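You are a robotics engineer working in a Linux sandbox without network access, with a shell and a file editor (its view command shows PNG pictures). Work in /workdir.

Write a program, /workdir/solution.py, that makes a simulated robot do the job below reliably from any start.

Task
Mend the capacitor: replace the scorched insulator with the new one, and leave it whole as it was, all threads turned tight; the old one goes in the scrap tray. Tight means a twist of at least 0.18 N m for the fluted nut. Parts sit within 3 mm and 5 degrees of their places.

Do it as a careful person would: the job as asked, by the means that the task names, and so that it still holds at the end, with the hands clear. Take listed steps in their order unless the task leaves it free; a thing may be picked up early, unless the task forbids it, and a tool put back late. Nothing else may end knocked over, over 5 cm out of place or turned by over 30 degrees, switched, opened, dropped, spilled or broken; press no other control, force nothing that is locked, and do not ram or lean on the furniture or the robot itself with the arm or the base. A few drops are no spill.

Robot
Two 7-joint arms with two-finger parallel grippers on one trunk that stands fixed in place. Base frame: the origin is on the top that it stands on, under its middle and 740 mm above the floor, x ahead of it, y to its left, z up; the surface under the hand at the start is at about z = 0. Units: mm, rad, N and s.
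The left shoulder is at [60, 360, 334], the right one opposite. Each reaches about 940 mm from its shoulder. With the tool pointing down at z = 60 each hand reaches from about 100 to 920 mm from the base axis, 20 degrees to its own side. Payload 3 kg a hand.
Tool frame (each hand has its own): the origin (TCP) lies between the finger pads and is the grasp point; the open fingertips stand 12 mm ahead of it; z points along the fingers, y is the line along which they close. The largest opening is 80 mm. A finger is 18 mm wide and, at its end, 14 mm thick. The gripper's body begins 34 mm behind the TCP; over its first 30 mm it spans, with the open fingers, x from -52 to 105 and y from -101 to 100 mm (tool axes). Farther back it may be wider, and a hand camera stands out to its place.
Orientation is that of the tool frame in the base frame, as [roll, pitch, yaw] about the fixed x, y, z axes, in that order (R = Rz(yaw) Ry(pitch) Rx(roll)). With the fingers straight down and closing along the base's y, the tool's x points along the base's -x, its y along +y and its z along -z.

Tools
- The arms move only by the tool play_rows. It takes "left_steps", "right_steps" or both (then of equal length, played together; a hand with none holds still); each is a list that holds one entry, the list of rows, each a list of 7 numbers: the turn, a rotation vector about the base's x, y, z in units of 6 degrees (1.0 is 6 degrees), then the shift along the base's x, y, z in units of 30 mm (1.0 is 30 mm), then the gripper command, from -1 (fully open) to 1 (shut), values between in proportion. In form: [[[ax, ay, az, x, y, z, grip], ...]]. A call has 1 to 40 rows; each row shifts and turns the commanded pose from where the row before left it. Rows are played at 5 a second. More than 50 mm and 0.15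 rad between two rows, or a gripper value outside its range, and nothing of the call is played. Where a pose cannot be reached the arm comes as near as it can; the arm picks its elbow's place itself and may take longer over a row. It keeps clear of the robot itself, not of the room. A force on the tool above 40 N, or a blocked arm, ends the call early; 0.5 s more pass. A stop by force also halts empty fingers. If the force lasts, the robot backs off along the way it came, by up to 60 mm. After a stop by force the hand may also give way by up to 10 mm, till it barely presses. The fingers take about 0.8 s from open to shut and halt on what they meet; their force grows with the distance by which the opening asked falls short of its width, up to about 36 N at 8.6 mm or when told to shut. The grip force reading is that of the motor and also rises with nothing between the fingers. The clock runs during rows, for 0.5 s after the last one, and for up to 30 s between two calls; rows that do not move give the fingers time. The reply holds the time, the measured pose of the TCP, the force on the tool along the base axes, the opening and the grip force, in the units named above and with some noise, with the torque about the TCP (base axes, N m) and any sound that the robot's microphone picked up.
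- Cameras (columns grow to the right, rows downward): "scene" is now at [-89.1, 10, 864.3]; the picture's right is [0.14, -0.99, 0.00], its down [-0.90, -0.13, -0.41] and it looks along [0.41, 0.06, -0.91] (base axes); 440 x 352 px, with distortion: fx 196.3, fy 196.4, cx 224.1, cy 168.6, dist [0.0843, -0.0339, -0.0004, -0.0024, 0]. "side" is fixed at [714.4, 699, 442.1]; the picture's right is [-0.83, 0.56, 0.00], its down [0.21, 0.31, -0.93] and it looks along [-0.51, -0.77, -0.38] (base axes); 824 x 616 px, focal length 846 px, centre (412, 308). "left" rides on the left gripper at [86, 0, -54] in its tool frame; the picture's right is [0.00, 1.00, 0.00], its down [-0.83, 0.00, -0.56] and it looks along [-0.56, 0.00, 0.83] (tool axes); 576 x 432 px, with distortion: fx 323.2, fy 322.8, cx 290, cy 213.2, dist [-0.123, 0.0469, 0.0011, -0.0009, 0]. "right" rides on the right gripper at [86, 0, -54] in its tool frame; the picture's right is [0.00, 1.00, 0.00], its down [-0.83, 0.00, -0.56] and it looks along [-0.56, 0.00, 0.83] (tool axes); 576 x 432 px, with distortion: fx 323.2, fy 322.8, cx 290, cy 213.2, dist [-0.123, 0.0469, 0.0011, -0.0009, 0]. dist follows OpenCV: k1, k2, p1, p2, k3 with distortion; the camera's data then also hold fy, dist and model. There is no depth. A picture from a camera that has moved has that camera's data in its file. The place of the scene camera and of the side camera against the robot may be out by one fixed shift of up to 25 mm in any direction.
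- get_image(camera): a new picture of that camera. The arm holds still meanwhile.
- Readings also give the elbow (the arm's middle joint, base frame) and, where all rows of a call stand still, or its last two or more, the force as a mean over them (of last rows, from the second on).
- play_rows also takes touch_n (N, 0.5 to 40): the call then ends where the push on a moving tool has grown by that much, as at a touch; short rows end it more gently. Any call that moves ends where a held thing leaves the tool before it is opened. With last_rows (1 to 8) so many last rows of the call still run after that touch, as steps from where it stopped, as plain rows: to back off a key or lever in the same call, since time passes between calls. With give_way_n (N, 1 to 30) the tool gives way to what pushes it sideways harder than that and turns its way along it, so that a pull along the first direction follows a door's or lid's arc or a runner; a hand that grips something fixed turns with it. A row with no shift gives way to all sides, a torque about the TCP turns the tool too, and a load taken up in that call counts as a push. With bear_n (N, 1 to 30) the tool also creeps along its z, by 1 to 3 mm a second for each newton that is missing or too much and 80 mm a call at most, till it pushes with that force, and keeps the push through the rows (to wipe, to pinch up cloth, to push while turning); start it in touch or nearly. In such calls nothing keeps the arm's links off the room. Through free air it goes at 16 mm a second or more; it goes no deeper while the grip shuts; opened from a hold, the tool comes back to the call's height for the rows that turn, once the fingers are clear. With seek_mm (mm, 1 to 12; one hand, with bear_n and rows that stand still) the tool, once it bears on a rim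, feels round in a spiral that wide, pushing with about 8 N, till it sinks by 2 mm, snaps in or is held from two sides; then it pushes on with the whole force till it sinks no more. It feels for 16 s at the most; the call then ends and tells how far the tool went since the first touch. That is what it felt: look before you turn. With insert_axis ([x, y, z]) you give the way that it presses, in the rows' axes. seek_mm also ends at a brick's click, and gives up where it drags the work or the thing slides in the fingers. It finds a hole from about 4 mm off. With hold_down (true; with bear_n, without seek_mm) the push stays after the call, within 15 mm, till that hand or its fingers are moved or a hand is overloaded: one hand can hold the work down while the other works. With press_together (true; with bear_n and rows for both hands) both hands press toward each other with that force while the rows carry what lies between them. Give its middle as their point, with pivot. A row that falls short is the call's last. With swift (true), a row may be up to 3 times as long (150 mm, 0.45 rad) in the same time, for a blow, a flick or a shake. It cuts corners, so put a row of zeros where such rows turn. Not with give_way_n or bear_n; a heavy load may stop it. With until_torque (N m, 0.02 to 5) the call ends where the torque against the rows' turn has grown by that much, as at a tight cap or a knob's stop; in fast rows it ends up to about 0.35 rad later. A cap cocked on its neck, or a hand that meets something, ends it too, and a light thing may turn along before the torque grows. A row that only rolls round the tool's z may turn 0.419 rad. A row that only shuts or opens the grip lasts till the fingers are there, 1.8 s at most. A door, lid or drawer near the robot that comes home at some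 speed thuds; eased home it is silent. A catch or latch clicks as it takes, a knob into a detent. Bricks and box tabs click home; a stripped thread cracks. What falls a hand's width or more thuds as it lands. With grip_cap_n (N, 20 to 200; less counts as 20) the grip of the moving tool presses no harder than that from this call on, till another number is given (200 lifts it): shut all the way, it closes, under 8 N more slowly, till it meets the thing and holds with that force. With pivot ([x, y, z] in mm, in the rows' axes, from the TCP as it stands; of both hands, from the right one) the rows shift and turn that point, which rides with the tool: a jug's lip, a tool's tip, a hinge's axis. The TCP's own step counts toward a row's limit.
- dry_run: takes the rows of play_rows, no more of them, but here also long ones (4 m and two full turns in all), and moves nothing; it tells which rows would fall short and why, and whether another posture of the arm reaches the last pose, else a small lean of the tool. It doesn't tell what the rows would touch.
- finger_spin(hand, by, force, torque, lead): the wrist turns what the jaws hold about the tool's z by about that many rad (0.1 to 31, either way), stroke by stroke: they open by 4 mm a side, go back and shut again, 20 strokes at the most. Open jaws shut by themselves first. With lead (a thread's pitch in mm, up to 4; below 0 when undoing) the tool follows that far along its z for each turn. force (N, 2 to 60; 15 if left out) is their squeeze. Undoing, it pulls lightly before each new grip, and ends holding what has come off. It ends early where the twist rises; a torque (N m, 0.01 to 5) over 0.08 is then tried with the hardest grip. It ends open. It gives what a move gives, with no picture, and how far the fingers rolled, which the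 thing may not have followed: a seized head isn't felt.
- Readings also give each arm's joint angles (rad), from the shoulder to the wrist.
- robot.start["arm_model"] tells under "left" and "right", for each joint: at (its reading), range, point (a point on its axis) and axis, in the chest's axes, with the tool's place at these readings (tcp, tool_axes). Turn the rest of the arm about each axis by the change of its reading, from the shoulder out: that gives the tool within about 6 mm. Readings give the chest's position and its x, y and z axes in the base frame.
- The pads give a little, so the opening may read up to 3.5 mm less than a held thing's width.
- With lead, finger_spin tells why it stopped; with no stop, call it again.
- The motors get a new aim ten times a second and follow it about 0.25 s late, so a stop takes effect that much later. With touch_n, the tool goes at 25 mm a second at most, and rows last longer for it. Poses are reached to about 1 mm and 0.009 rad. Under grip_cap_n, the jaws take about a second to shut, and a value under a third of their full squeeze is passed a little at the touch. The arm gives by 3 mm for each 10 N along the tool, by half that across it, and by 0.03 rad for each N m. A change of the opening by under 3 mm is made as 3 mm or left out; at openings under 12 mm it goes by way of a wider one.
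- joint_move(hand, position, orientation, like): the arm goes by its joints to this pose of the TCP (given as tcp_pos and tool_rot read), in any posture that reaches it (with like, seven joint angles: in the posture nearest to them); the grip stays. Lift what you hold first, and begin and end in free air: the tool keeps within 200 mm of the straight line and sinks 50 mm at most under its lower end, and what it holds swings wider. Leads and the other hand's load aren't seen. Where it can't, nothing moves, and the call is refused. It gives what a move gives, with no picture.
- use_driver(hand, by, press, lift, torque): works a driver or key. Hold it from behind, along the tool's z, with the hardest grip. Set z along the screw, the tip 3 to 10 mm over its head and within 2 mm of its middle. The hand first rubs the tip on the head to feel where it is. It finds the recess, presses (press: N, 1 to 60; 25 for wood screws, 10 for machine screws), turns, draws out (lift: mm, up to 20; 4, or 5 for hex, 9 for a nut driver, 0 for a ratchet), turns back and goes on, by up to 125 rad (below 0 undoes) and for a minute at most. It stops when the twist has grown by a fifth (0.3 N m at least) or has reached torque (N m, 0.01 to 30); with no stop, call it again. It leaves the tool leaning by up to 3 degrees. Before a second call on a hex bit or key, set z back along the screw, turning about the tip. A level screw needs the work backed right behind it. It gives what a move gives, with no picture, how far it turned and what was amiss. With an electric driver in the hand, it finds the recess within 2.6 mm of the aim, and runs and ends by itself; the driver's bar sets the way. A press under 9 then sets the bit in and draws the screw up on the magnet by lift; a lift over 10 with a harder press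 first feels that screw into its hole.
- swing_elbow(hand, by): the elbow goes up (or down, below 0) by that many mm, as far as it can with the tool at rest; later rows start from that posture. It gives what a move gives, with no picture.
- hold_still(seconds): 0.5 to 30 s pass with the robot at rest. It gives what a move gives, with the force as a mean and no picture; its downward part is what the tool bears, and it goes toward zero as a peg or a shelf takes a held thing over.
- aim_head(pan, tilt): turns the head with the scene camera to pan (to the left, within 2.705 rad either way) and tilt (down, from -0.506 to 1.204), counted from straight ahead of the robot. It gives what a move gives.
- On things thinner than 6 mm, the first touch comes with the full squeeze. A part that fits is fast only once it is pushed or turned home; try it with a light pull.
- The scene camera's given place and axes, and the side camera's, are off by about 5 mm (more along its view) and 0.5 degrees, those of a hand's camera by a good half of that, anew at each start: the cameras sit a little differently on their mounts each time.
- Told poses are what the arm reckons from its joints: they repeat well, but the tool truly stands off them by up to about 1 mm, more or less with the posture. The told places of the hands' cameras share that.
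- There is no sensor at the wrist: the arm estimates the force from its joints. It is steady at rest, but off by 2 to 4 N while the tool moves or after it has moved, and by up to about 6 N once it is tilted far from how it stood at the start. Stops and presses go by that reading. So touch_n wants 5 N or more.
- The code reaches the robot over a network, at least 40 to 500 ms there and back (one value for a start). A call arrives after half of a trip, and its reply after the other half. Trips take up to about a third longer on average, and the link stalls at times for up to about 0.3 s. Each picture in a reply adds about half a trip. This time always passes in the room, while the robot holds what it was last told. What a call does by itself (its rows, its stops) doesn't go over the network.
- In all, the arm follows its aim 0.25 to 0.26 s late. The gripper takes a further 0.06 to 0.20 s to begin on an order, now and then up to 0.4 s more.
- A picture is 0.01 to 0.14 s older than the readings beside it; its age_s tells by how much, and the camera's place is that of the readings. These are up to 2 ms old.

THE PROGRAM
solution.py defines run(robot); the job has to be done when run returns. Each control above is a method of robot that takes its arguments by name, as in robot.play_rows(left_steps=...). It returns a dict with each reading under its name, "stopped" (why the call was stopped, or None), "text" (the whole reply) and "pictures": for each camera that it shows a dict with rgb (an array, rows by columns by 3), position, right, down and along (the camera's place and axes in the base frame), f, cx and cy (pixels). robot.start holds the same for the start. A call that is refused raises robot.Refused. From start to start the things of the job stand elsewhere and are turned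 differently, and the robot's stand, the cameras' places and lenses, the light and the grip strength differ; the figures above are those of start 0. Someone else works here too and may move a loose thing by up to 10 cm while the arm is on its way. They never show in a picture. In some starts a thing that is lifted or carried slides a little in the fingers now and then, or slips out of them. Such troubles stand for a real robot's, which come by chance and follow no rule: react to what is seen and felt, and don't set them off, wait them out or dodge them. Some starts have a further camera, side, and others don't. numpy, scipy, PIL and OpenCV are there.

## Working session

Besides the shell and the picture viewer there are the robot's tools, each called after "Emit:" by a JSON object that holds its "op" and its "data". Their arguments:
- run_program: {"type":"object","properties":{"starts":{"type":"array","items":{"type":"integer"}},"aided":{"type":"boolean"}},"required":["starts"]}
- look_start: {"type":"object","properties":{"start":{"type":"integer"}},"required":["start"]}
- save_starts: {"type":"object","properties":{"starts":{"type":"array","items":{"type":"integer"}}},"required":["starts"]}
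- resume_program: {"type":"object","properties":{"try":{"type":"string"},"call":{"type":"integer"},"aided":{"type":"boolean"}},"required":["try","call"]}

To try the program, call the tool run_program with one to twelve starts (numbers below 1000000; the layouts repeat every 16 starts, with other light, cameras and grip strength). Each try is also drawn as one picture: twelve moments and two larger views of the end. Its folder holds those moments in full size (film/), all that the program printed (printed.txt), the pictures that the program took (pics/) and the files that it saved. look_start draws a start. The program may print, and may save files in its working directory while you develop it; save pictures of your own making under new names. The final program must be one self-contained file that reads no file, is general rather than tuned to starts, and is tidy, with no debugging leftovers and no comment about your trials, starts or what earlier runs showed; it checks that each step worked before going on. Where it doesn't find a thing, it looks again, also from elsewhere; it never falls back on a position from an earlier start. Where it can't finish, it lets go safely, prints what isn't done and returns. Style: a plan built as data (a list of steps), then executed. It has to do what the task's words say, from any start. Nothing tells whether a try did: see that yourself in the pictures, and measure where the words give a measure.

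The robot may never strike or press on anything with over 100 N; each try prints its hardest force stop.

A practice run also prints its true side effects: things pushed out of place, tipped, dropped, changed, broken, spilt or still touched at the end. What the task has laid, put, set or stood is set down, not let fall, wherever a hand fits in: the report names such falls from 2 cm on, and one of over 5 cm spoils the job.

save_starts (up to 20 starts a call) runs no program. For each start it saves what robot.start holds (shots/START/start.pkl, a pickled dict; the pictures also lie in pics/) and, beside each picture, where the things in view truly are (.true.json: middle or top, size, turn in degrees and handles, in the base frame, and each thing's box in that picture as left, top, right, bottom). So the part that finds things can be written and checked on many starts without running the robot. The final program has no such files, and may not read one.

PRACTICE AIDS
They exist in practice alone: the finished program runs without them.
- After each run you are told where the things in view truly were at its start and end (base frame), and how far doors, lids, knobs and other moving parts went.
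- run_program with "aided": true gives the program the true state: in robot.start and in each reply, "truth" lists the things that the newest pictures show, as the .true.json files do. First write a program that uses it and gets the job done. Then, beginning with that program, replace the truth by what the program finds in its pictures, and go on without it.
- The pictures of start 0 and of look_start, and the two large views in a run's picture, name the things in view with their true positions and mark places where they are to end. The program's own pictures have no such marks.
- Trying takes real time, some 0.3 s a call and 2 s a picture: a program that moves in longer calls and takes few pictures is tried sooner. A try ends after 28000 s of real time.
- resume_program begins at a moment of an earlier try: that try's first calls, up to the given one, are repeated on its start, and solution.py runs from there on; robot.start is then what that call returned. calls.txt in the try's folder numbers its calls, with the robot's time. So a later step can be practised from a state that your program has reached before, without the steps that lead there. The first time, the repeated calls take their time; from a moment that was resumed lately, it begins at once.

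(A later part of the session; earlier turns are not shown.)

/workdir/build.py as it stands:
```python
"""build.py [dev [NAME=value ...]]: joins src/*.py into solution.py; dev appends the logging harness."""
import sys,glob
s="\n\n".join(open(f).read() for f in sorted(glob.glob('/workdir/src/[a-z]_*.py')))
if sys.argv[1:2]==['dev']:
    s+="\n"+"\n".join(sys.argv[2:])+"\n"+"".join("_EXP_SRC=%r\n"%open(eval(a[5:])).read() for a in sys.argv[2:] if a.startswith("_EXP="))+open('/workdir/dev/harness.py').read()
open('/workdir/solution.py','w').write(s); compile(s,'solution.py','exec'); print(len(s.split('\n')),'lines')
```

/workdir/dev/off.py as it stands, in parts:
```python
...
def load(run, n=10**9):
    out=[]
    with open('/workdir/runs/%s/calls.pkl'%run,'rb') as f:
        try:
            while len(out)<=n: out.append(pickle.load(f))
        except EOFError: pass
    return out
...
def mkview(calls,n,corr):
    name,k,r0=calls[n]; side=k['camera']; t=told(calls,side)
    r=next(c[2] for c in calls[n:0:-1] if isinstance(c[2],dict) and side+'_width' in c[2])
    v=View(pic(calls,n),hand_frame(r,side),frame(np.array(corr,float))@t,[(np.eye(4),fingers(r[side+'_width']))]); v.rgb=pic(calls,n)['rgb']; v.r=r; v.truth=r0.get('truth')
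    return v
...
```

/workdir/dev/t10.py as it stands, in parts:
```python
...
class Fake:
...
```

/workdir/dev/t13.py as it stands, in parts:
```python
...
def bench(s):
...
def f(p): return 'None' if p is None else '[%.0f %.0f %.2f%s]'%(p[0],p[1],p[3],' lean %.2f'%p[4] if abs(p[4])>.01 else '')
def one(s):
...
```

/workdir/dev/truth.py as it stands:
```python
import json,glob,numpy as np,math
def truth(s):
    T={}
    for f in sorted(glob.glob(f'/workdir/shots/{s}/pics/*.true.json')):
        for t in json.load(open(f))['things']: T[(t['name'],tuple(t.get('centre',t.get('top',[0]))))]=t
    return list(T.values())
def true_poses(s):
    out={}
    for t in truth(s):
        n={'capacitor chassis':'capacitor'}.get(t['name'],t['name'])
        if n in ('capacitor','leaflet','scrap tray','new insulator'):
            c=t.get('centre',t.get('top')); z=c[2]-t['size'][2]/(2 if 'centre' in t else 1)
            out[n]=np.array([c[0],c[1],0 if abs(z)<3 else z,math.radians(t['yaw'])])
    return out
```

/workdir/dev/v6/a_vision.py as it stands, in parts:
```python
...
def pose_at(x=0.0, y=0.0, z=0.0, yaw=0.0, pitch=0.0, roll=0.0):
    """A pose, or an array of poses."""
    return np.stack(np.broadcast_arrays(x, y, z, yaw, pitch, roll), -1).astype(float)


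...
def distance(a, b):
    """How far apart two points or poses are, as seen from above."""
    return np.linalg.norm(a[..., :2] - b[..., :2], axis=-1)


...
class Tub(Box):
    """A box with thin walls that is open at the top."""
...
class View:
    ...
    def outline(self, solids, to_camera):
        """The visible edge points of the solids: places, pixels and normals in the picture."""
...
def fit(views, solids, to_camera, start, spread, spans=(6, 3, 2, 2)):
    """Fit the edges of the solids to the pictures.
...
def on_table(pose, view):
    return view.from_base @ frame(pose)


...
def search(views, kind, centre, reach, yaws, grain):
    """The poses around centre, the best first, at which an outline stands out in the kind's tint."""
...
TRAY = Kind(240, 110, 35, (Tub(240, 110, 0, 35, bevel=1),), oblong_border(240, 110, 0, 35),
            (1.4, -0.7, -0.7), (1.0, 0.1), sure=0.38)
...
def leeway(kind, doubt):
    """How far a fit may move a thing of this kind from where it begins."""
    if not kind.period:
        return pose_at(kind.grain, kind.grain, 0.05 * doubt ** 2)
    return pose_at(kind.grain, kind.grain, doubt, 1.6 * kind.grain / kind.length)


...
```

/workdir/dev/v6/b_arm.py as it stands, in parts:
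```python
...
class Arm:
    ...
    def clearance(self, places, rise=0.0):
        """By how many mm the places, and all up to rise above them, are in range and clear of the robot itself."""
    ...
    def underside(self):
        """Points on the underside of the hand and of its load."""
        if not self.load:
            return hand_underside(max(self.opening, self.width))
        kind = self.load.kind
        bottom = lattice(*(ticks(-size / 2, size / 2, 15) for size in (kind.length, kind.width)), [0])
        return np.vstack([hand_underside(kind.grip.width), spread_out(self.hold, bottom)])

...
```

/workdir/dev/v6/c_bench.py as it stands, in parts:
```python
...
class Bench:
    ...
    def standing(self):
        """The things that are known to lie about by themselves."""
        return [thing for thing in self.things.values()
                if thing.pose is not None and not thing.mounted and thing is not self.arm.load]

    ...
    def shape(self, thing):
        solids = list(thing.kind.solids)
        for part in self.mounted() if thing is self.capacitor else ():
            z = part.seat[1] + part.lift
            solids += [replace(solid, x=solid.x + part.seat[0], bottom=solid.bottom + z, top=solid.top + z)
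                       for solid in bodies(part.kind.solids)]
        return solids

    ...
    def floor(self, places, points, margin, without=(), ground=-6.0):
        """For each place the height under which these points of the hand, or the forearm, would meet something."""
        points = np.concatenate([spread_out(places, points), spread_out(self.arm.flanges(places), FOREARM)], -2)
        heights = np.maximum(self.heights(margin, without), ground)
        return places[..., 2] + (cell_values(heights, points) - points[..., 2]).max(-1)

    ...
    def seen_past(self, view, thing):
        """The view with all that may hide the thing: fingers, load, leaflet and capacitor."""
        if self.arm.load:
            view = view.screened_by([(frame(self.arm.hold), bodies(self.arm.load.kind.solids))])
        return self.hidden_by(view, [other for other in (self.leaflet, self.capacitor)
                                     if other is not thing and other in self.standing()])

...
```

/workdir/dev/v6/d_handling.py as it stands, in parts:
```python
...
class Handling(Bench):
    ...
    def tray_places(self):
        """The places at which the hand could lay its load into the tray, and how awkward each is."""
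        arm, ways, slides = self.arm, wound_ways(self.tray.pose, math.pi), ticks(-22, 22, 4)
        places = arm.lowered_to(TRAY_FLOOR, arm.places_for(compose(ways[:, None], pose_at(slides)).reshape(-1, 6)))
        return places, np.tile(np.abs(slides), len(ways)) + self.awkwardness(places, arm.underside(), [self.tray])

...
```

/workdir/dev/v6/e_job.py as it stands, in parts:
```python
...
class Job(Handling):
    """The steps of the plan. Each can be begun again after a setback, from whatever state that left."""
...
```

View /workdir/dev/o.png

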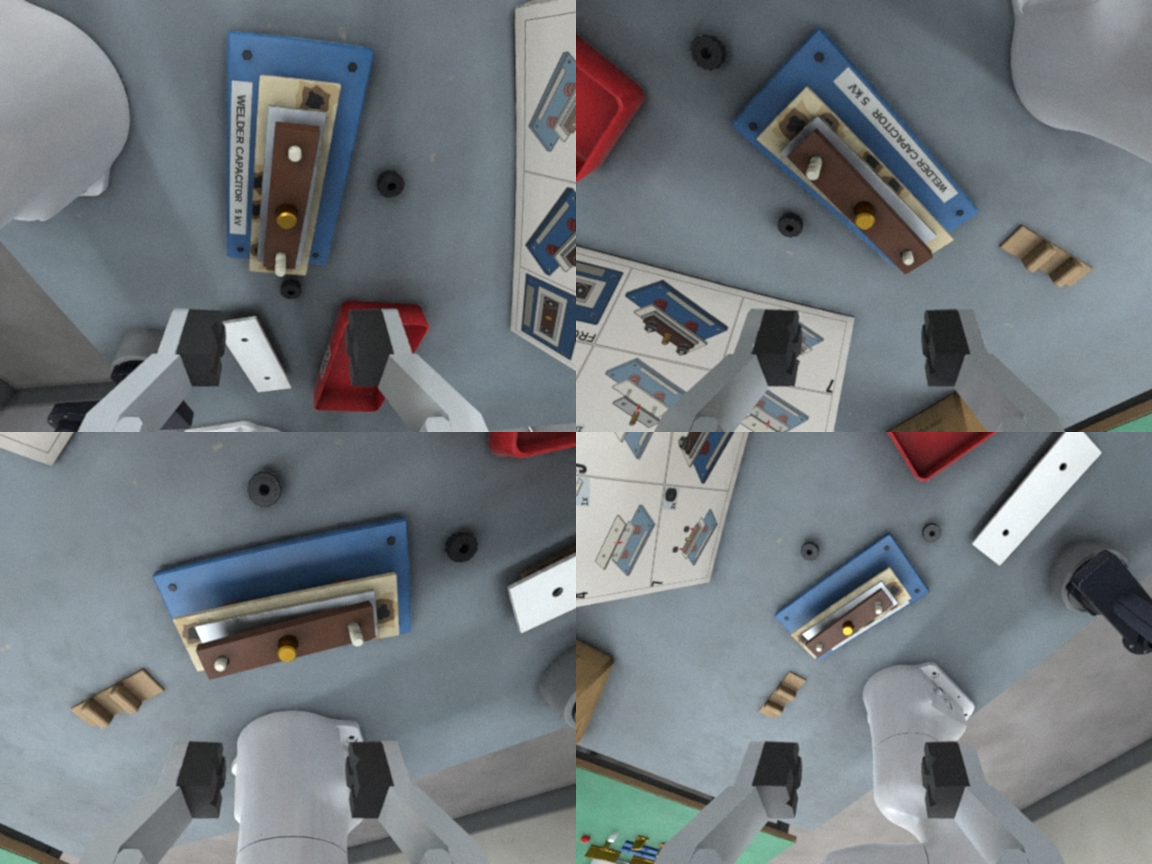

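```bash
cd /workdir; cat > dev/t20.py <<'EOF'
exec(open('/workdir/dev/t13.py').read().split("def one(s)")[0])
job=bench(10); R=math.radians
for n,p in {"capacitor":(243,200,0,-90),"scrap tray":(386,3,0,-95),"leaflet":(569,210,0,-92),"new insulator":(125,-9,22,-82),"terminal plate":(260,-8,0,-75),"clamp bridge":(93,173,0,-116),"first nut":(345,210,0,0),"second nut":(333,306,0,0)}.items():
    t=job.things[n]; t.pose=pose_at(*p[:3],R(p[3])); t.mounted=False
th=job.things['scorched insulator']; th.mounted=False; job.arm.load=th; job.arm.hold=pose_at(0,0,-3.7)
places,costs=job.tray_places(); print(costs.min())
pl=places[job.arm.clearance(places,100)>3]
for p in pl[::4]:
    print(f(p),'z %.0f'%p[2],[ (o.name, round(float(job.floor(p,job.arm.underside(),3,[t for t in job.standing() if t is not o])),0)) for o in job.standing() if o is not job.tray and job.floor(p,job.arm.underside(),3,[t for t in job.standing() if t is not o])>p[2]])
EOF
python3 dev/t20.py; for s in 32 34 35 36 37 39 40 41 42 45 46 33; do echo "== $s"; grep -a "INJECTED\|LOST TRUTH" runs/029_start$s/log.txt | awk '/INJECTED/{a=$0; b=""} /LOST TRUTH/{if($0!~/\[\]/)b=$0} END{print substr(a,1,110); print substr(b,12,150)}'; grep -a "recognise(" runs/029_start$s/log.txt | tail -40 | grep -av "recognise(capac" | tail -1 | cut -c12-220; done
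```

```text
22.0
[384 -19 1.48] z 16 []
[385 -3 1.48] z 16 []
[387 13 1.48] z 16 []
== 32
 429  625.8  INJECTED DROP new insulator at [251.9, 115.7, 133.5] w 0.0
   LOST TRUTH new insulator [([244.0, 113.0, 11.0], -62.0, 19)]
    recognise(new insulator,(view),reach=200) -> True 0.71[243.9 111.6 4.9 -1.078] TRUE d=[-0.1 -1.4] dz=-4 dyaw=0 tilt=19
== 34
 236  339.6   INJECTED DROP clamp bridge at [220.9, 68.1, 121.1] w 0.0
   LOST TRUTH clamp bridge [([215.0, 70.0, 5.0], -25.0, 0)]
   recognise(clamp bridge,(view),reach=200) -> True 0.99[215.5 70.4 0.3 -0.436] TRUE d=[0.5 0.4] dz=0 dyaw=0 tilt=0
== 35
 352  482.5   INJECTED DROP new insulator at [108.2, 105.5, 149.8] w 0.0
   LOST TRUTH new insulator [([108.0, 106.0, 3.0], -84.0, 0)]
    recognise(new insulator,(view),reach=200) -> True 0.99[107.9 105.9 0.2 -1.467] TRUE d=[-0.1 -0.1] dz=-0 dyaw=-0 tilt=0
== 36
 165  252.4   INJECTED DROP first nut at [337.4, 92.7, 121.3] w 0.0
   LOST TRUTH first nut [([337.0, 93.0, 21.0], 18.0, 0), ([291.0, 133.0, 76.0], -72.0, 0)]
  recognise(first nut,(view)) -> True 0.90[336.8 93.2 14.0 1.926] TRUE d=[-0.2  0.2] dz=0 dyaw=0 tilt=0
== 37
 211  327.5   INJECTED DROP second nut at [146.9, 100.0, 120.3] w 0.0
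   LOST TRUTH second nut [([165.0, -42.0, 7.0], -106.0, 0), ([147.0, 100.0, 21.0], -60.0, 0)]
   recognise(second nut,(view),reach=200) -> True 0.86[147.6 100.3 14.0 2.864] TRUE d=[0.6 0.3] dz=0 dyaw=0 tilt=0
== 39
 604 1053.9   INJECTED DROP new insulator at [346.7, -180.1, 59.0] w 0.0
   LOST TRUTH new insulator [([392.0, -157.0, 3.0], -55.0, 0)]
   recognise(new insulator,(view)) -> True 0.98[391.8 -156.6 -0.3 -0.961] TRUE d=[-0.2  0.4] dz=-1 dyaw=-0 tilt=0
== 40
 129  198.2   INJECTED DROP first nut at [244.9, 65.5, 121.4] w 0.0
   LOST TRUTH first nut [([245.0, 65.0, 21.0], -37.0, 0), ([302.0, 40.0, 76.0], -67.0, 0)]
   recognise(first nut,(view),reach=200) -> True 0.81[246.1 65.4 14.0 2.762] TRUE d=[1.1 0.4] dz=0 dyaw=0 tilt=0
== 41
 310  548.1  INJECTED DROP scorched insulator at [287.2, -121.1, 145.3] w 0.0
   LOST TRUTH scorched insulator [([341.0, -133.0, 27.0], -101.0, 102)]
    recognise(scorched insulator,(view),reach=200) -> True 0.94[304.5 -115.3 0.1 -1.724] TRUE d=[-36.5  17.7] dz=-24 dyaw=2 tilt=102
== 42
 344  521.3  INJECTED DROP scorched insulator at [259.9, 188.0, 118.9] w 0.0
   LOST TRUTH scorched insulator [([332.0, 192.0, 11.0], -95.0, 166)]
    recognise(scorched insulator,(view),reach=200) -> True 0.68[329.4 192.7 6.1 -1.644] TRUE d=[-2.6  0.7] dz=-2 dyaw=1 tilt=166
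== 45
 270  399.9   INJECTED DROP clamp bridge at [437.0, -97.7, 93.5] w 0.0
    LOST TRUTH clamp bridge [([396.0, -121.0, 9.0], -88.0, 0)]
    recognise(clamp bridge,(view,view,view,view),reach=420) -> True 0.46[253.6 384.7 13.3 -1.592] 0.40[238.7 360.3 4.0 -1.566] TRUE d=[-142.4  505.7] dz=9 dyaw=-3 tilt=0
== 46
 286  475.3   INJECTED DROP clamp bridge at [238.7, 231.8, 120.8] w 0.0
    LOST TRUTH clamp bridge [([279.0, 183.0, 14.0], -151.0, 90)]
   recognise(clamp bridge,(view),reach=200) -> True 0.65[276.7 185.5 4.1 -2.644] 0.58[278.2 184.4 0.3 -2.639] TRUE d=[-2.3  2.5] dz=-5 dyaw=-0 tilt=90
== 33
 488  728.8   INJECTED DROP first nut at [239.3, 91.7, 36.6] w 0.0
   LOST TRUTH first nut [([241.0, 93.0, 7.0], 75.0, 180), ([188.0, 4.0, 7.0], -137.0, 0)]
   recognise(first nut,(view)) -> True 0.64[243.2 85.6 0.0 1.957] 0.62[245.1 81.5 14.0 1.957] TRUE d=[ 2.2 -7.4] dz=0 dyaw=0 tilt=180
```

```bash
cd /workdir; python3 - <<'EOF'
import glob,re
for f in sorted(glob.glob('runs/0[12]*_start*/log.txt')):
    if '029_' in f: continue
    L=open(f,errors='ignore').read().split('\n'); step=''
    for i,l in enumerate(L):
        if '=====' in l: step=l.split('=====')[1].split('real')[0].strip()
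        if 'SETBACK' in l and 'slipped' in l:
            pos=next((re.findall(r'\] (\[[-\d., ]+\])',x) for x in L[i-1:i-4:-1] if 'PLAY_ROWS' in x),'')
            prev=next((re.search(r'(feel|travel|take_up|settle|check_hold|touch_down|seek)\(',x).group(1) for x in L[i-1:max(i-12,0):-1] if re.search(r'(feel|travel|take_up|settle|check_hold|touch_down|seek)\(',x)),'')
            t=next((x.split('LOST TRUTH')[1] for x in L[i:i+40] if 'LOST TRUTH' in x and '[]' not in x),'')
            print(f[5:16],step,'|',prev,pos[:1],'|',re.sub(r'\.0|,','',t)[:80])
EOF
grep -a -n "INJECTED\|SETBACK\|=====" runs/029_start33/log.txt | tail -22 | head -14 | cut -c1-150
```

```text
018_start3/ take off clamp bridge | check_hold ['[180.9, 145.2, 122.7]'] | 
019_start11 put on new insulator | feel ['[250.6, 246.3, 54.2]'] |  new insulator [([243 247 51] 71 0)]
019_start3/ take off first nut | travel ['[44.5, 136.2, 59.9]'] |  first nut [([175 195 76] -83 0) ([50 140 7] -173 0)]
019_start3/ take off first nut | check_hold ['[44.5, 137.5, 58.6]'] |  first nut [([175 195 76] -83 0) ([47 139 7] 162 0)]
024_start0/ put on terminal plate | check_hold ['[151.4, 86.9, 72.3]'] |  terminal plate [([151 96 19] 11 0)]
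024_start3/ take off second nut | check_hold ['[583.9, -92.6, 59.0]'] |  second nut [([589 -92 7] 12 0) ([261 -19 7] -44 0)]
024_start4/ put on terminal plate | check_hold ['[127.9, 148.1, 71.3]'] |  terminal plate [([137 149 19] -76 0)]
024_start5/ take off terminal plate | check_hold ['[356.1, -116.5, 57.8]'] |  terminal plate [([353 -105 19] -94 0)]
024_start5/ put on terminal plate | check_hold ['[293.7, 34.7, 132.5]'] |  terminal plate [([307 10 19] -88 0)]
027_start11 put on clamp bridge | check_hold ['[79.6, 172.0, 103.4]'] | 
027_start5/ take off second nut | check_hold ['[44.3, 135.3, 80.1]'] |  second nut [([58 139 7] -19 0) ([164 -55 7] -87 0)]
027_start5/ take off terminal plate | check_hold ['[356.6, -115.5, 50.6]'] |  terminal plate [([354 -118 19] -97 0)]
028_start18 put on new insulator | travel ['[274.2, 150.6, 122.3]'] |  new insulator [([170 51 12] 166 9)]
028_start18 put on new insulator | travel ['[258.5, 164.7, 116.2]'] |  new insulator [([250 94 14] 161 14)]
028_start19 put on second nut | take_up ['[560.1, -104.1, 34.4]'] |  second nut [([560 -104 7] -6 0) ([216 96 76] -151 0)]
028_start20 take off clamp bridge | take_up ['[275.3, 179.6, 95.2]'] |  clamp bridge [([277 180 64] -72 0)]
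028_start20 take off terminal plate | check_hold ['[140.5, 135.2, 53.4]'] |  terminal plate [([141 136 19] -98 0)]
028_start20 put on clamp bridge | take_up ['[560.2, -127.4, 33.3]'] |  clamp bridge [([560 -128 5] -86 0)]
240: 270  433.9 ===== scrap scorched insulator real 667 cpu 26
280: 310  486.2 ===== put on new insulator real 715 cpu 29
320: 343  530.2 ===== put on terminal plate real 754 cpu 31
359: 375  570.5 ===== put on clamp bridge real 793 cpu 33
399: 409  617.5 ===== put on first nut real 844 cpu 35
421: 427  639.7   INJECTED DROP first nut at [280.0, 113.6, 89.8] w 0.0
423: 429  644.9   SETBACK the first nut slipped out of the fingers
461: 459  682.5   INJECTED DROP first nut at [280.3, 114.0, 76.9] w 0.0
463: 461  689.5   SETBACK the first nut slipped out of the fingers
495: 488  728.8   INJECTED DROP first nut at [239.3, 91.7, 36.6] w 0.0
497: 490  734.8   SETBACK the first nut slipped out of the fingers
536: 528  779.1   SETBACK the first nut was not where the pictures had shown it
579: 562  834.8  SETBACK the first nut did not find the studs
605: 581  862.1 ===== screw tight first nut real 1135 cpu 53
```

```bash
cd /workdir; grep -a -A14 "INJECTED" runs/029_start36/log.txt | tail -1 >/dev/null; n=$(grep -an "met something" runs/029_start36/log.txt | head -1 | cut -d: -f1); sed -n $((n-9)),${n}p runs/029_start36/log.txt | cut -c12-190; n=$(grep -an "met something" runs/029_start40/log.txt | head -1 | cut -d: -f1); sed -n $((n-4)),${n}p runs/029_start40/log.txt | cut -c12-190
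python3 - <<'EOF'
import glob,re
for f in sorted(glob.glob('runs/029_start*/log.txt')):
    L=open(f,errors='ignore').read().split('\n'); o=[]
    for i,l in enumerate(L):
        if 'INJECTED' in l:
            t=next((x.split('LOST TRUTH')[1] for x in L[i:i+40] if 'LOST TRUTH' in x and '[]' not in x),'')
            p=eval(re.search(r'at (\[.*?\])',l).group(1)); c=eval(t[t.index('['):]) if t else []
            c=min(c,key=lambda q:abs(q[0][0]-p[0])+abs(q[0][1]-p[1])) if c else None
            o.append('%s h%d>z%s t%s'%(l.split('DROP')[1].split(' at')[0].split()[-1][:4],p[2],c and int(c[0][2]),c and c[2]))
    print(f[14:16],'; '.join(o))
EOF
python3 build.py dev "_STOP='put on new insulator'"
```

```text
  PIC right
  recognise(first nut,(view)) -> True 0.84[337.0 93.0 14.0 1.926] TRUE d=[-0.  0.] dz=0 dyaw=0 tilt=0
  feel(68.00) -> False at [335.8 93.1 67.2 2.676 0.002 -0.004] F [-0.2, 0.3, 0.5]
  PIC right
  recognise(first nut,(view)) -> True 0.94[337.1 93.2 14.0 1.926] TRUE d=[0.1 0.2] dz=0 dyaw=0 tilt=0
  settle([337.1 93.2 68.0 2.676]) -> None e [-0.0 0.2 -0.6 -0.000 0.002 -0.004] trim [0.8 0.0 -0.3 0.000]
  feel(34.00) -> True at [337.0 92.9 37.7 2.676 -0.000 -0.004] F [0.8, -1.1, 2.6]
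  feel(28.00,pace=2) -> True at [336.9 93.8 37.4 2.677 -0.002 -0.004] F [0.1, -1.5, 1.9]
  feel(28.00,pace=2) -> True at [336.9 94.1 37.4 2.676 -0.002 -0.004] F [-0.6, 0.0, 0.4]
  SETBACK the fingers met something on their way round the first nut
  settle([245.3 65.7 69.5 0.312 -0.200 0.000]) -> None e [-0.4 0.3 0.3 -0.001 -0.002 0.002] trim [0.0 0.0 0.0 0.000]
  feel(35.55) -> True at [245.6 66.5 37.9 0.311 -0.202 0.002] F [-0.2, -0.6, 3.0]
  feel(29.55,pace=2) -> True at [245.1 65.7 37.4 0.310 -0.206 0.002] F [0.3, -2.5, 3.1]
  feel(29.55,pace=2) -> True at [245.4 66.3 37.7 0.310 -0.206 0.002] F [1.8, -0.5, 3.6]
  SETBACK the fingers met something on their way round the first nut
32 nut h103>z83 t0; brid h57>z5 t0; plat h127>z27 t7; insu h133>z11 t19
33 nut h89>z7 t0; nut h76>z7 t180; nut h36>z7 t180
34 brid h121>z5 t0
35 insu h149>z3 t0
36 nut h120>z83 t0; nut h121>z21 t0
37 nut h120>z21 t0
39 brid h80>z64 t0; brid h111>z5 t0; plat h75>z19 t0; plat h30>z19 t0; plat h36>z19 t0; plat h63>z19 t0; plat h63>z19 t0; insu h16>z7 t0; insu h59>z3 t0
40 nut h121>z21 t0
41 insu h145>z27 t102
42 nut h120>z83 t0; insu h118>z11 t166
45 brid h121>z5 t0; brid h93>z9 t0
46 brid h120>z14 t90
1967 lines
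```

Emit:
{"op": "run_program", "data": {"starts": [106], "aided": true}}

```text
start 106: the program ran to its end; ended at 546 s after 329 calls; force stops 0; side effects: none; picture: runs/031_start106/film.png
truly, at the start (base frame, mm): capacitor chassis middle [225.0, 221.0, 46.0], turned -90.0 degrees; stand-off middle [225.0, 271.0, 28.0], turned -90.0 degrees; stand-off middle [224.0, 171.0, 28.0], turned -90.0 degrees; lower plate middle [225.0, 221.0, 45.0], turned -90.0 degrees; new insulator middle [125.0, -9.0, 25.0], turned -82.0 degrees; terminal plate middle [225.0, 221.0, 72.0], turned -90.0 degrees; clamp bridge middle [225.0, 221.0, 64.0], turned -90.0 degrees; fluted nut middle [225.0, 271.0, 76.0], turned -90.0 degrees; fluted nut middle [224.0, 171.0, 76.0], turned -90.0 degrees; scorched insulator middle [225.0, 221.0, 50.0], turned -90.0 degrees; scrap top [386.0, 3.0, 4.0], turned -95.0 degrees; leaflet middle [569.0, 210.0, 133.0], turned -92.0 degrees; scrap tray middle [386.0, 3.0, 18.0], turned -95.0 degrees; plate rest middle [240.0, 500.0, 11.0], turned -90.0 degrees
truly, at the end (base frame, mm): capacitor chassis middle [250.0, 211.0, 46.0], turned -89.0 degrees; stand-off middle [249.0, 261.0, 28.0], turned -89.0 degrees; stand-off middle [251.0, 161.0, 28.0], turned -89.0 degrees; lower plate middle [250.0, 211.0, 45.0], turned -89.0 degrees; new insulator middle [125.0, -9.0, 25.0], turned -82.0 degrees; terminal plate middle [261.0, -7.0, 19.0], turned -97.0 degrees; clamp bridge middle [92.0, 173.0, 5.0], turned -115.0 degrees; fluted nut middle [343.0, 221.0, 7.0], turned -43.0 degrees; fluted nut middle [188.0, 30.0, 7.0], turned -35.0 degrees; scorched insulator middle [417.0, -247.0, 3.0], turned -72.0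 degrees; scrap top [386.0, 3.0, 4.0], turned -95.0 degrees; scrap tray middle [386.0, 3.0, 18.0], turned -95.0 degrees
scrap scorched insulator: the hand has no way to bring the scorched insulator to the scrap tray
scrap scorched insulator: the hand has no way to bring the scorched insulator to the scrap tray
scrap scorched insulator: the hand has no way to bring the scorched insulator to the scrap tray
scrap scorched insulator: the hand has no way to bring the scorched insulator to the scrap tray
scrap scorched insulator: the hand has no way to bring the scorched insulator to the scrap tray
scrap scorched insulator: the hand has no way to bring the scorched insulator to the scrap tray
scrap scorched insulator: the hand has no way to bring the scorched insulator to the scrap tray
scrap scorched insulator: the hand has no way to bring the scorched insulator to the scrap tray
Not done: scrap scorched insulator; put on new insulator; put on terminal plate; put on clamp bridge; put on first nut; screw tight first nut; put on second nut; screw tight second nut; put back capacitor; inspect capacitor; withdraw
calls 329 clock 546 real 688
```

```bash
cd /workdir; grep -a "recognise(leaflet\|recognise(scrap" runs/031_start106/log.txt | cut -c12-200; n=$(grep -an "SETBACK" runs/031_start106/log.txt | head -1 | cut -d: -f1); sed -n $((n-5)),${n}p runs/031_start106/log.txt | cut -c1-200; n=$(grep -an "INJECTED" runs/029_start33/log.txt | tail -1 | cut -d: -f1); sed -n $((n+60)),$((n+112))p runs/029_start33/log.txt | grep -a "check_hold\|seek\|touch_down\|take_up\|SETB\|measure" | cut -c12-200
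```

```text
  recognise(leaflet,(view,view,view,view),reach=420) -> True 0.82[569.0 213.6 5.1 -1.605] 0.76[575.6 353.5 4.8 -1.613] TRUE d=[-0.   3.6] dz=5 dyaw=0 tilt=0
  recognise(leaflet,(view,view,view,view),reach=420) -> True 1.00[568.4 210.6 1.7 -1.605] TRUE d=[-0.6  0.6] dz=1 dyaw=0 tilt=0
  recognise(scrap tray,(view,view,view,view),reach=420) -> True 0.42[396.3 3.4 0.2 -1.526] 0.40[456.7 71.8 -0.4 -3.103] TRUE d=[10.3  0.4] dz=-0 dyaw=8 tilt=0
 305  511.0   take_up(scorched insulator) -> None hold [0.1 0.0 -3.7 -3.142] w 53.5 f 33.7
 306  514.6   feel(105.68,pace=4,force=12) -> False at [250.0 210.8 105.8 1.592 -0.000 -0.002] F [-0.8, -0.6, -0.8]
 307  514.6  PIC right
 307  514.6  check_hold(view) -> True 0.94[0.5 0.2 -3.6 -3.145 -0.002 -0.002] hold [0.5 0.2 -3.6 -3.145 -0.002 -0.002] TRUE d=[-0.3  0.3] dz=1 dyaw=-0 tilt=0
 307  514.6 aim_at(scrap tray,<bound method Handling.tray_places of <<run_path>.Job object at 0x7f05f8753770>>)
 307  514.6  SETBACK the hand has no way to bring the scorched insulator to the scrap tray
   take_up(first nut) -> None hold [0.6 -0.0 -13.7 -0.000 -0.007 0.000] w 24.4 f 42.4
  check_hold(view) -> True 0.79[-2.4 0.0 -6.5 -0.000 -0.009 0.000] 0.65[0.6 0.2 -11.1 -0.000 -0.007 0.000] hold [-2.4 0.0 -6.5 -0.000 -0.009 0.000] TRUE d=[  2.9 -10.6] dz=7 dyaw=0 tilt=180
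  check_hold(view) -> True 0.66[0.6 -0.2 -8.7 -0.000 -0.008 0.000] 0.64[-2.4 -0.0 -6.5 -0.000 -0.010 0.000] hold [0.6 -0.2 -8.7 -0.000 -0.008 0.000] TRUE d=[ 2.7 -7.4] dz=5 dyaw=0 tilt=180
  seek() -> None at [212.0 164.5 103.2 1.843 0.003 -0.002]
  SETBACK the first nut did not find the studs
  check_hold(view) -> True 0.64[-2.4 0.3 -9.6 -0.000 -0.006 0.000] 0.63[0.6 0.2 -11.4 -0.000 -0.008 0.000] hold [-2.4 0.3 -9.6 -0.000 -0.006 0.000] TRUE d=[  3.2 -11.2] dz=4 dyaw=0 tilt=167
  check_hold(view) -> True 0.58[-5.4 0.9 -7.8 -0.000 -0.004 0.000] 0.57[-2.4 0.7 -9.4 -0.000 -0.002 0.000] hold [-5.4 0.9 -7.8 -0.000 -0.004 0.000] TRUE d=[  3.2 -14.6] dz=6 dyaw=0 tilt=167
  PLAY_ROWS {'bear_n': 8, 'seek_mm': 5} ["right joints allow a turn about the tool's z of: [3.142, -3.84]", 'the right tool went since the first touch: [-0.9, 4.9, -20.5]', 'stopped in row 
  seek() -> None at [205.0 172.9 81.2 1.837 0.004 -0.004]
  touch_down(85.20) -> -4.00 
```

```bash
cd /workdir; sed -n 1,200p dev/t10.py | head -50 | cut -c1-220; grep -a "recognise(scrap" runs/028_start2[01]/log.txt | cut -c1-200
```

```text
"""Replays the recorded surveys of old runs against the current sources."""
exec(open('/workdir/dev/off.py').read()); exec(open('/workdir/dev/truth.py').read())
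import time,os
np.set_printoptions(suppress=True,linewidth=200,precision=2)
class Fake:
    class Refused(Exception): pass
    def __init__(s,start): s.start=start
    def dry_run(s,**k): return dict(text='')
def err(job,T):
    return ' '.join('%s %.1f/%.1f/%.0f'%(n[:3],distance(t.pose,T[n]),t.pose[2]-T[n][2],math.degrees(wrap(t.pose[3]-T[n][3],math.pi))) for n,t in job.things.items() if t.pose is not None and n in T)
def surveys(run,jobs=None):
    calls=load(run,75); s=int(run.split('start')[1])%16; T=true_poses(s)
    log=open(f'/workdir/runs/{run}/log.txt').read()
    m=re.search(r'\n *(\d+) .*-> None [\d.]+\[([^\]]*)\].* cam ',log); ncal=int(m.group(1)) if m else 999; corr=[float(v) for v in m.group(2).split()][-6:] if m else None
    ns=[n for n in range(1,len(calls)) if calls[n][0]=='get_image' and mkview(calls,n,np.zeros(6)).hand[2,3]>390]
    out=[]
    for i in range(0,len(ns)-3,4):
        g=ns[i:i+4]; late=g[0]>ncal
        job=Job(Fake(calls[0])); views=[mkview(calls,n,corr if late else np.zeros(6)) for n in g]
        job.arm.doubt=1.0 if late else 8.0
        job.look_at=lambda *a,it=iter(views),**k: next(it); t0=time.time()
        try: job.survey(*[job.things[n] for n in ('leaflet','capacitor','scrap tray','new insulator')[:4 if late else 2]]); r='ok'
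        except Setback as e: r=str(e)
        out.append('%s %s %s | %s %.0fs'%(run,g[0],r,err(job,T),time.time()-t0))
        if late and r=='ok': pickle.dump(dict(bare=job.bare,start=calls[0],poses={n:t.pose for n,t in job.things.items()}),open(f'/workdir/dev/bench{s}.pkl','wb'))
    return out
if __name__=='__main__':
    from multiprocessing import Pool
    runs=sys.argv[1:] or [p.split('/')[-2] for p in sorted(glob.glob('/workdir/runs/01[6-9]*/calls.pkl')) if '017' not in p]
    with Pool(2) as P:
        for o in P.imap(surveys,runs): print('\n'.join(o),flush=True)
runs/028_start20/log.txt:  57   93.4  recognise(scrap tray,(view,view,view,view),reach=420) -> True 0.61[430.3 -146.6 -2.1 -1.425] 0.47[434.6 -168.4 -4.5 -1.428] 
runs/028_start20/log.txt: 366  653.0  recognise(scrap tray,(view)) -> True 0.75[430.8 -145.1 -2.1 -1.411] TRUE d=[ 0.8 -0.1] dz=-3 dyaw=1 tilt=0
runs/028_start20/log.txt: 381  675.0 recognise(scrap tray,(view)) -> True 0.86[430.2 -145.7 0.3 -1.420] TRUE d=[-0.8 -0.7] dz=-0 dyaw=-0 tilt=0
runs/028_start21/log.txt:  57   81.5  recognise(scrap tray,(view,view,view,view),reach=420) -> True 0.70[478.1 -114.8 -3.0 -1.616] 0.47[479.5 -90.2 -3.2 -1.618] 
runs/028_start21/log.txt: 292  478.6  recognise(scrap tray,(view)) -> True 0.68[478.4 -111.2 -2.9 -1.620] TRUE d=[3.4 2.8] dz=-3 dyaw=0 tilt=0
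runs/028_start21/log.txt: 307  496.6 recognise(scrap tray,(view)) -> True 0.77[478.4 -112.7 0.2 -1.613] TRUE d=[-0.6  1.3] dz=-0 dyaw=1 tilt=0
```

```bash
cd /workdir; cat dev/off.py | cut -c1-200 | head -40; cat > dev/t21.py <<'EOF'
exec(open('/workdir/dev/t10.py').read().split("if __name__")[0])
calls=load('028_start20',382); log=open('/workdir/runs/028_start20/log.txt').read()
corr=[float(v) for v in re.search(r'\n *(\d+) .*-> None [\d.]+\[([^\]]*)\].* cam ',log).group(2).split()][-6:]
out=[]
for n in (366,381):
    v=mkview(calls,n,corr); t=[t for t in calls[n][2]['truth'] if t['name']=='scrap tray'][0]
    pose=pose_at(*t['centre'][:2],0,math.radians(t['yaw']))
    im=cv2.resize(v.image.astype(np.uint8)[...,::-1],None,fx=2,fy=2,interpolation=cv2.INTER_CUBIC).copy()
    _,px,_=v.outline(TRAY.solids,on_table(pose,v))
    for p in px[::2]: cv2.circle(im,tuple(np.int32(np.round(p*2+0.5))),1,(0,255,0),-1)
    lo=np.maximum(px.min(0)*2-25,0).astype(int); hi=(px.max(0)*2+25).astype(int); out.append(im[lo[1]:hi[1],lo[0]:hi[0]])
h=max(o.shape[0] for o in out); cv2.imwrite('/workdir/dev/o.png',np.hstack([np.pad(o,((0,h-o.shape[0]),(0,0),(0,0))) for o in out]))
EOF
python3 dev/t21.py
```

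```text
"""Offline helpers: load a run's calls and the current sources."""
import pickle, cv2, numpy as np, glob, sys
for _f in sorted(glob.glob('/workdir/src/[a-z]_*.py')): exec(compile(open(_f).read(), _f, 'exec'))
def load(run, n=10**9):
    out=[]
    with open('/workdir/runs/%s/calls.pkl'%run,'rb') as f:
        try:
            while len(out)<=n: out.append(pickle.load(f))
        except EOFError: pass
    return out
def pic(calls,n):
    name,k,r=calls[n]; c=k['camera']; p=r['pictures'][c]
    return dict(p,rgb=cv2.imdecode(p['rgb'],1))
def told(calls,side='right'):
    s=calls[0]; return inverse(hand_frame(s,side))@camera_frame(s['pictures'][side])
def mkview(calls,n,corr):
    name,k,r0=calls[n]; side=k['camera']; t=told(calls,side)
    r=next(c[2] for c in calls[n:0:-1] if isinstance(c[2],dict) and side+'_width' in c[2])
    v=View(pic(calls,n),hand_frame(r,side),frame(np.array(corr,float))@t,[(np.eye(4),fingers(r[side+'_width']))]); v.rgb=pic(calls,n)['rgb']; v.r=r; v.truth=r0.get('truth')
    return v
def draw(v,items,scale=3,crop=None):
    im=cv2.resize(v.rgb[...,::-1],None,fx=scale,fy=scale,interpolation=cv2.INTER_CUBIC).copy()
    for solids,tocam,col in items:
        _,px,_=v.outline(solids,tocam)
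        for p in px: cv2.circle(im,tuple(np.int32(np.round((p+0.5)*scale-0.5))),1,col,-1)
    if crop: im=im[crop[1]*scale:crop[3]*scale,crop[0]*scale:crop[2]*scale]
    return im
```

View /workdir/dev/o.png

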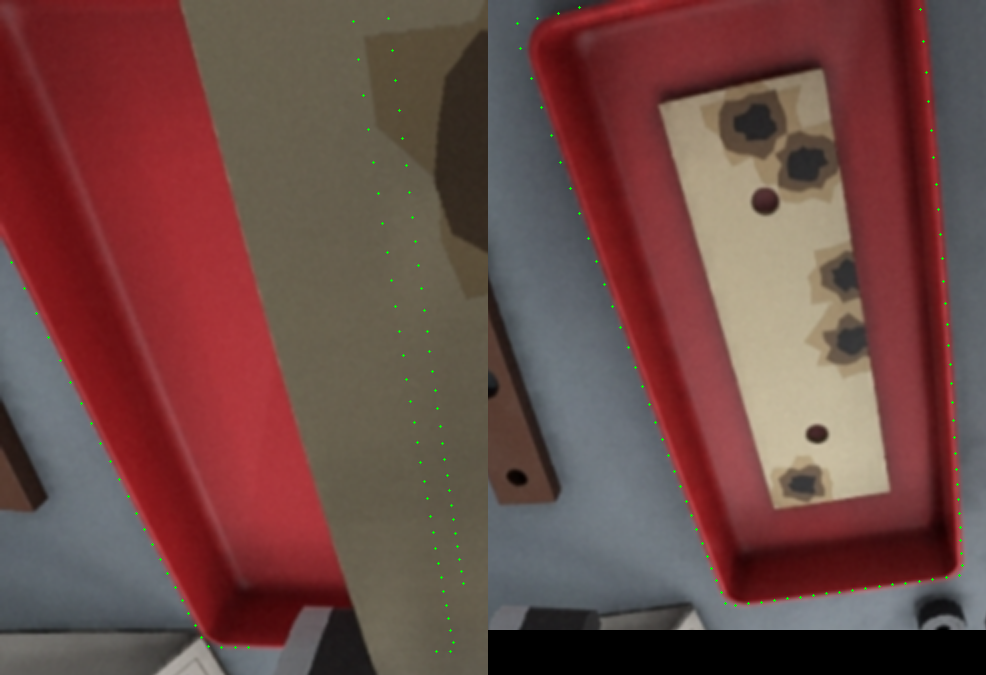

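```bash
cd /workdir; cat > dev/t22.py <<'EOF'
exec(open('/workdir/dev/t10.py').read().split("if __name__")[0])
VAR=[(240,110,0,35,1),(238,108,0,35,1),(239,109,0,35,2),(238,108,0,35,3),(239,109,6,35,1),(238,108,4,34,1),(238,108,34.9,35,0),(238,108,33.9,34,0),(239,109,32.9,33,0),(240,110,30.9,31,0)]
def one(run):
    calls=load(run,75); log=open(f'/workdir/runs/{run}/log.txt').read()
    m=re.search(r'\n *(\d+) .*-> None [\d.]+\[([^\]]*)\].* cam ',log); ncal=int(m.group(1)); corr=[float(v) for v in m.group(2).split()][-6:]
    ns=[n for n in range(ncal+1,len(calls)) if calls[n][0]=='get_image'][:4]
    T=[t for n in ns for t in calls[n][2].get('truth') or [] if t['name']=='scrap tray']
    if not T: return None
    pose=pose_at(*T[0]['centre'][:2],0,math.radians(T[0]['yaw'])); views=[mkview(calls,n,corr) for n in ns]
    job=Job(Fake(calls[0]))
    for nm,tn in (('leaflet','leaflet'),('capacitor','capacitor chassis')):
        t=[t for n in ns for t in calls[n][2]['truth'] if t['name']==tn]
        if t: job.things[nm].pose=pose_at(*t[0]['centre'][:2],0,math.radians(t[0]['yaw']))
    views=[job.seen_past(v,job.tray) for v in views]; o=[]
    for l,w,b,t,bv in VAR:
        s,p=fit(views,[Tub(l,w,b,t,bevel=bv)],on_table,pose,leeway(TRAY,1)); o.append((s,distance(p,pose),p[2]))
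    return o
from multiprocessing import Pool
with Pool(2) as P: R=np.array([r for r in P.map(one,[p.split('/')[-2] for p in sorted(glob.glob('/workdir/runs/0[23][1789]*/calls.pkl')) if '021' not in p]) if r])
for k,v in enumerate(VAR): print(v,'support mean %.2f min %.2f  err mean %.1f max %.1f dz %.1f'%(R[:,k,0].mean(),R[:,k,0].min(),R[:,k,1].mean(),R[:,k,1].max(),R[:,k,2].mean()),len(R))
EOF
python3 dev/t22.py
```

```text
(240, 110, 0, 35, 1) support mean 0.69 min 0.53  err mean 1.6 max 4.4 dz -1.5 35
(238, 108, 0, 35, 1) support mean 0.84 min 0.72  err mean 1.9 max 3.1 dz -0.6 35
(239, 109, 0, 35, 2) support mean 0.75 min 0.66  err mean 1.6 max 3.7 dz -0.3 35
(238, 108, 0, 35, 3) support mean 0.82 min 0.66  err mean 1.6 max 3.1 dz 1.1 35
(239, 109, 6, 35, 1) support mean 0.77 min 0.62  err mean 1.4 max 2.8 dz -1.2 35
(238, 108, 4, 34, 1) support mean 0.81 min 0.67  err mean 1.6 max 3.1 dz 0.3 35
(238, 108, 34.9, 35, 0) support mean 0.83 min 0.71  err mean 1.7 max 3.2 dz -1.3 35
(238, 108, 33.9, 34, 0) support mean 0.83 min 0.69  err mean 1.7 max 3.3 dz -0.4 35
(239, 109, 32.9, 33, 0) support mean 0.77 min 0.63  err mean 1.5 max 3.8 dz -0.3 35
(240, 110, 30.9, 31, 0) support mean 0.76 min 0.51  err mean 1.1 max 2.7 dz 0.9 35
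```

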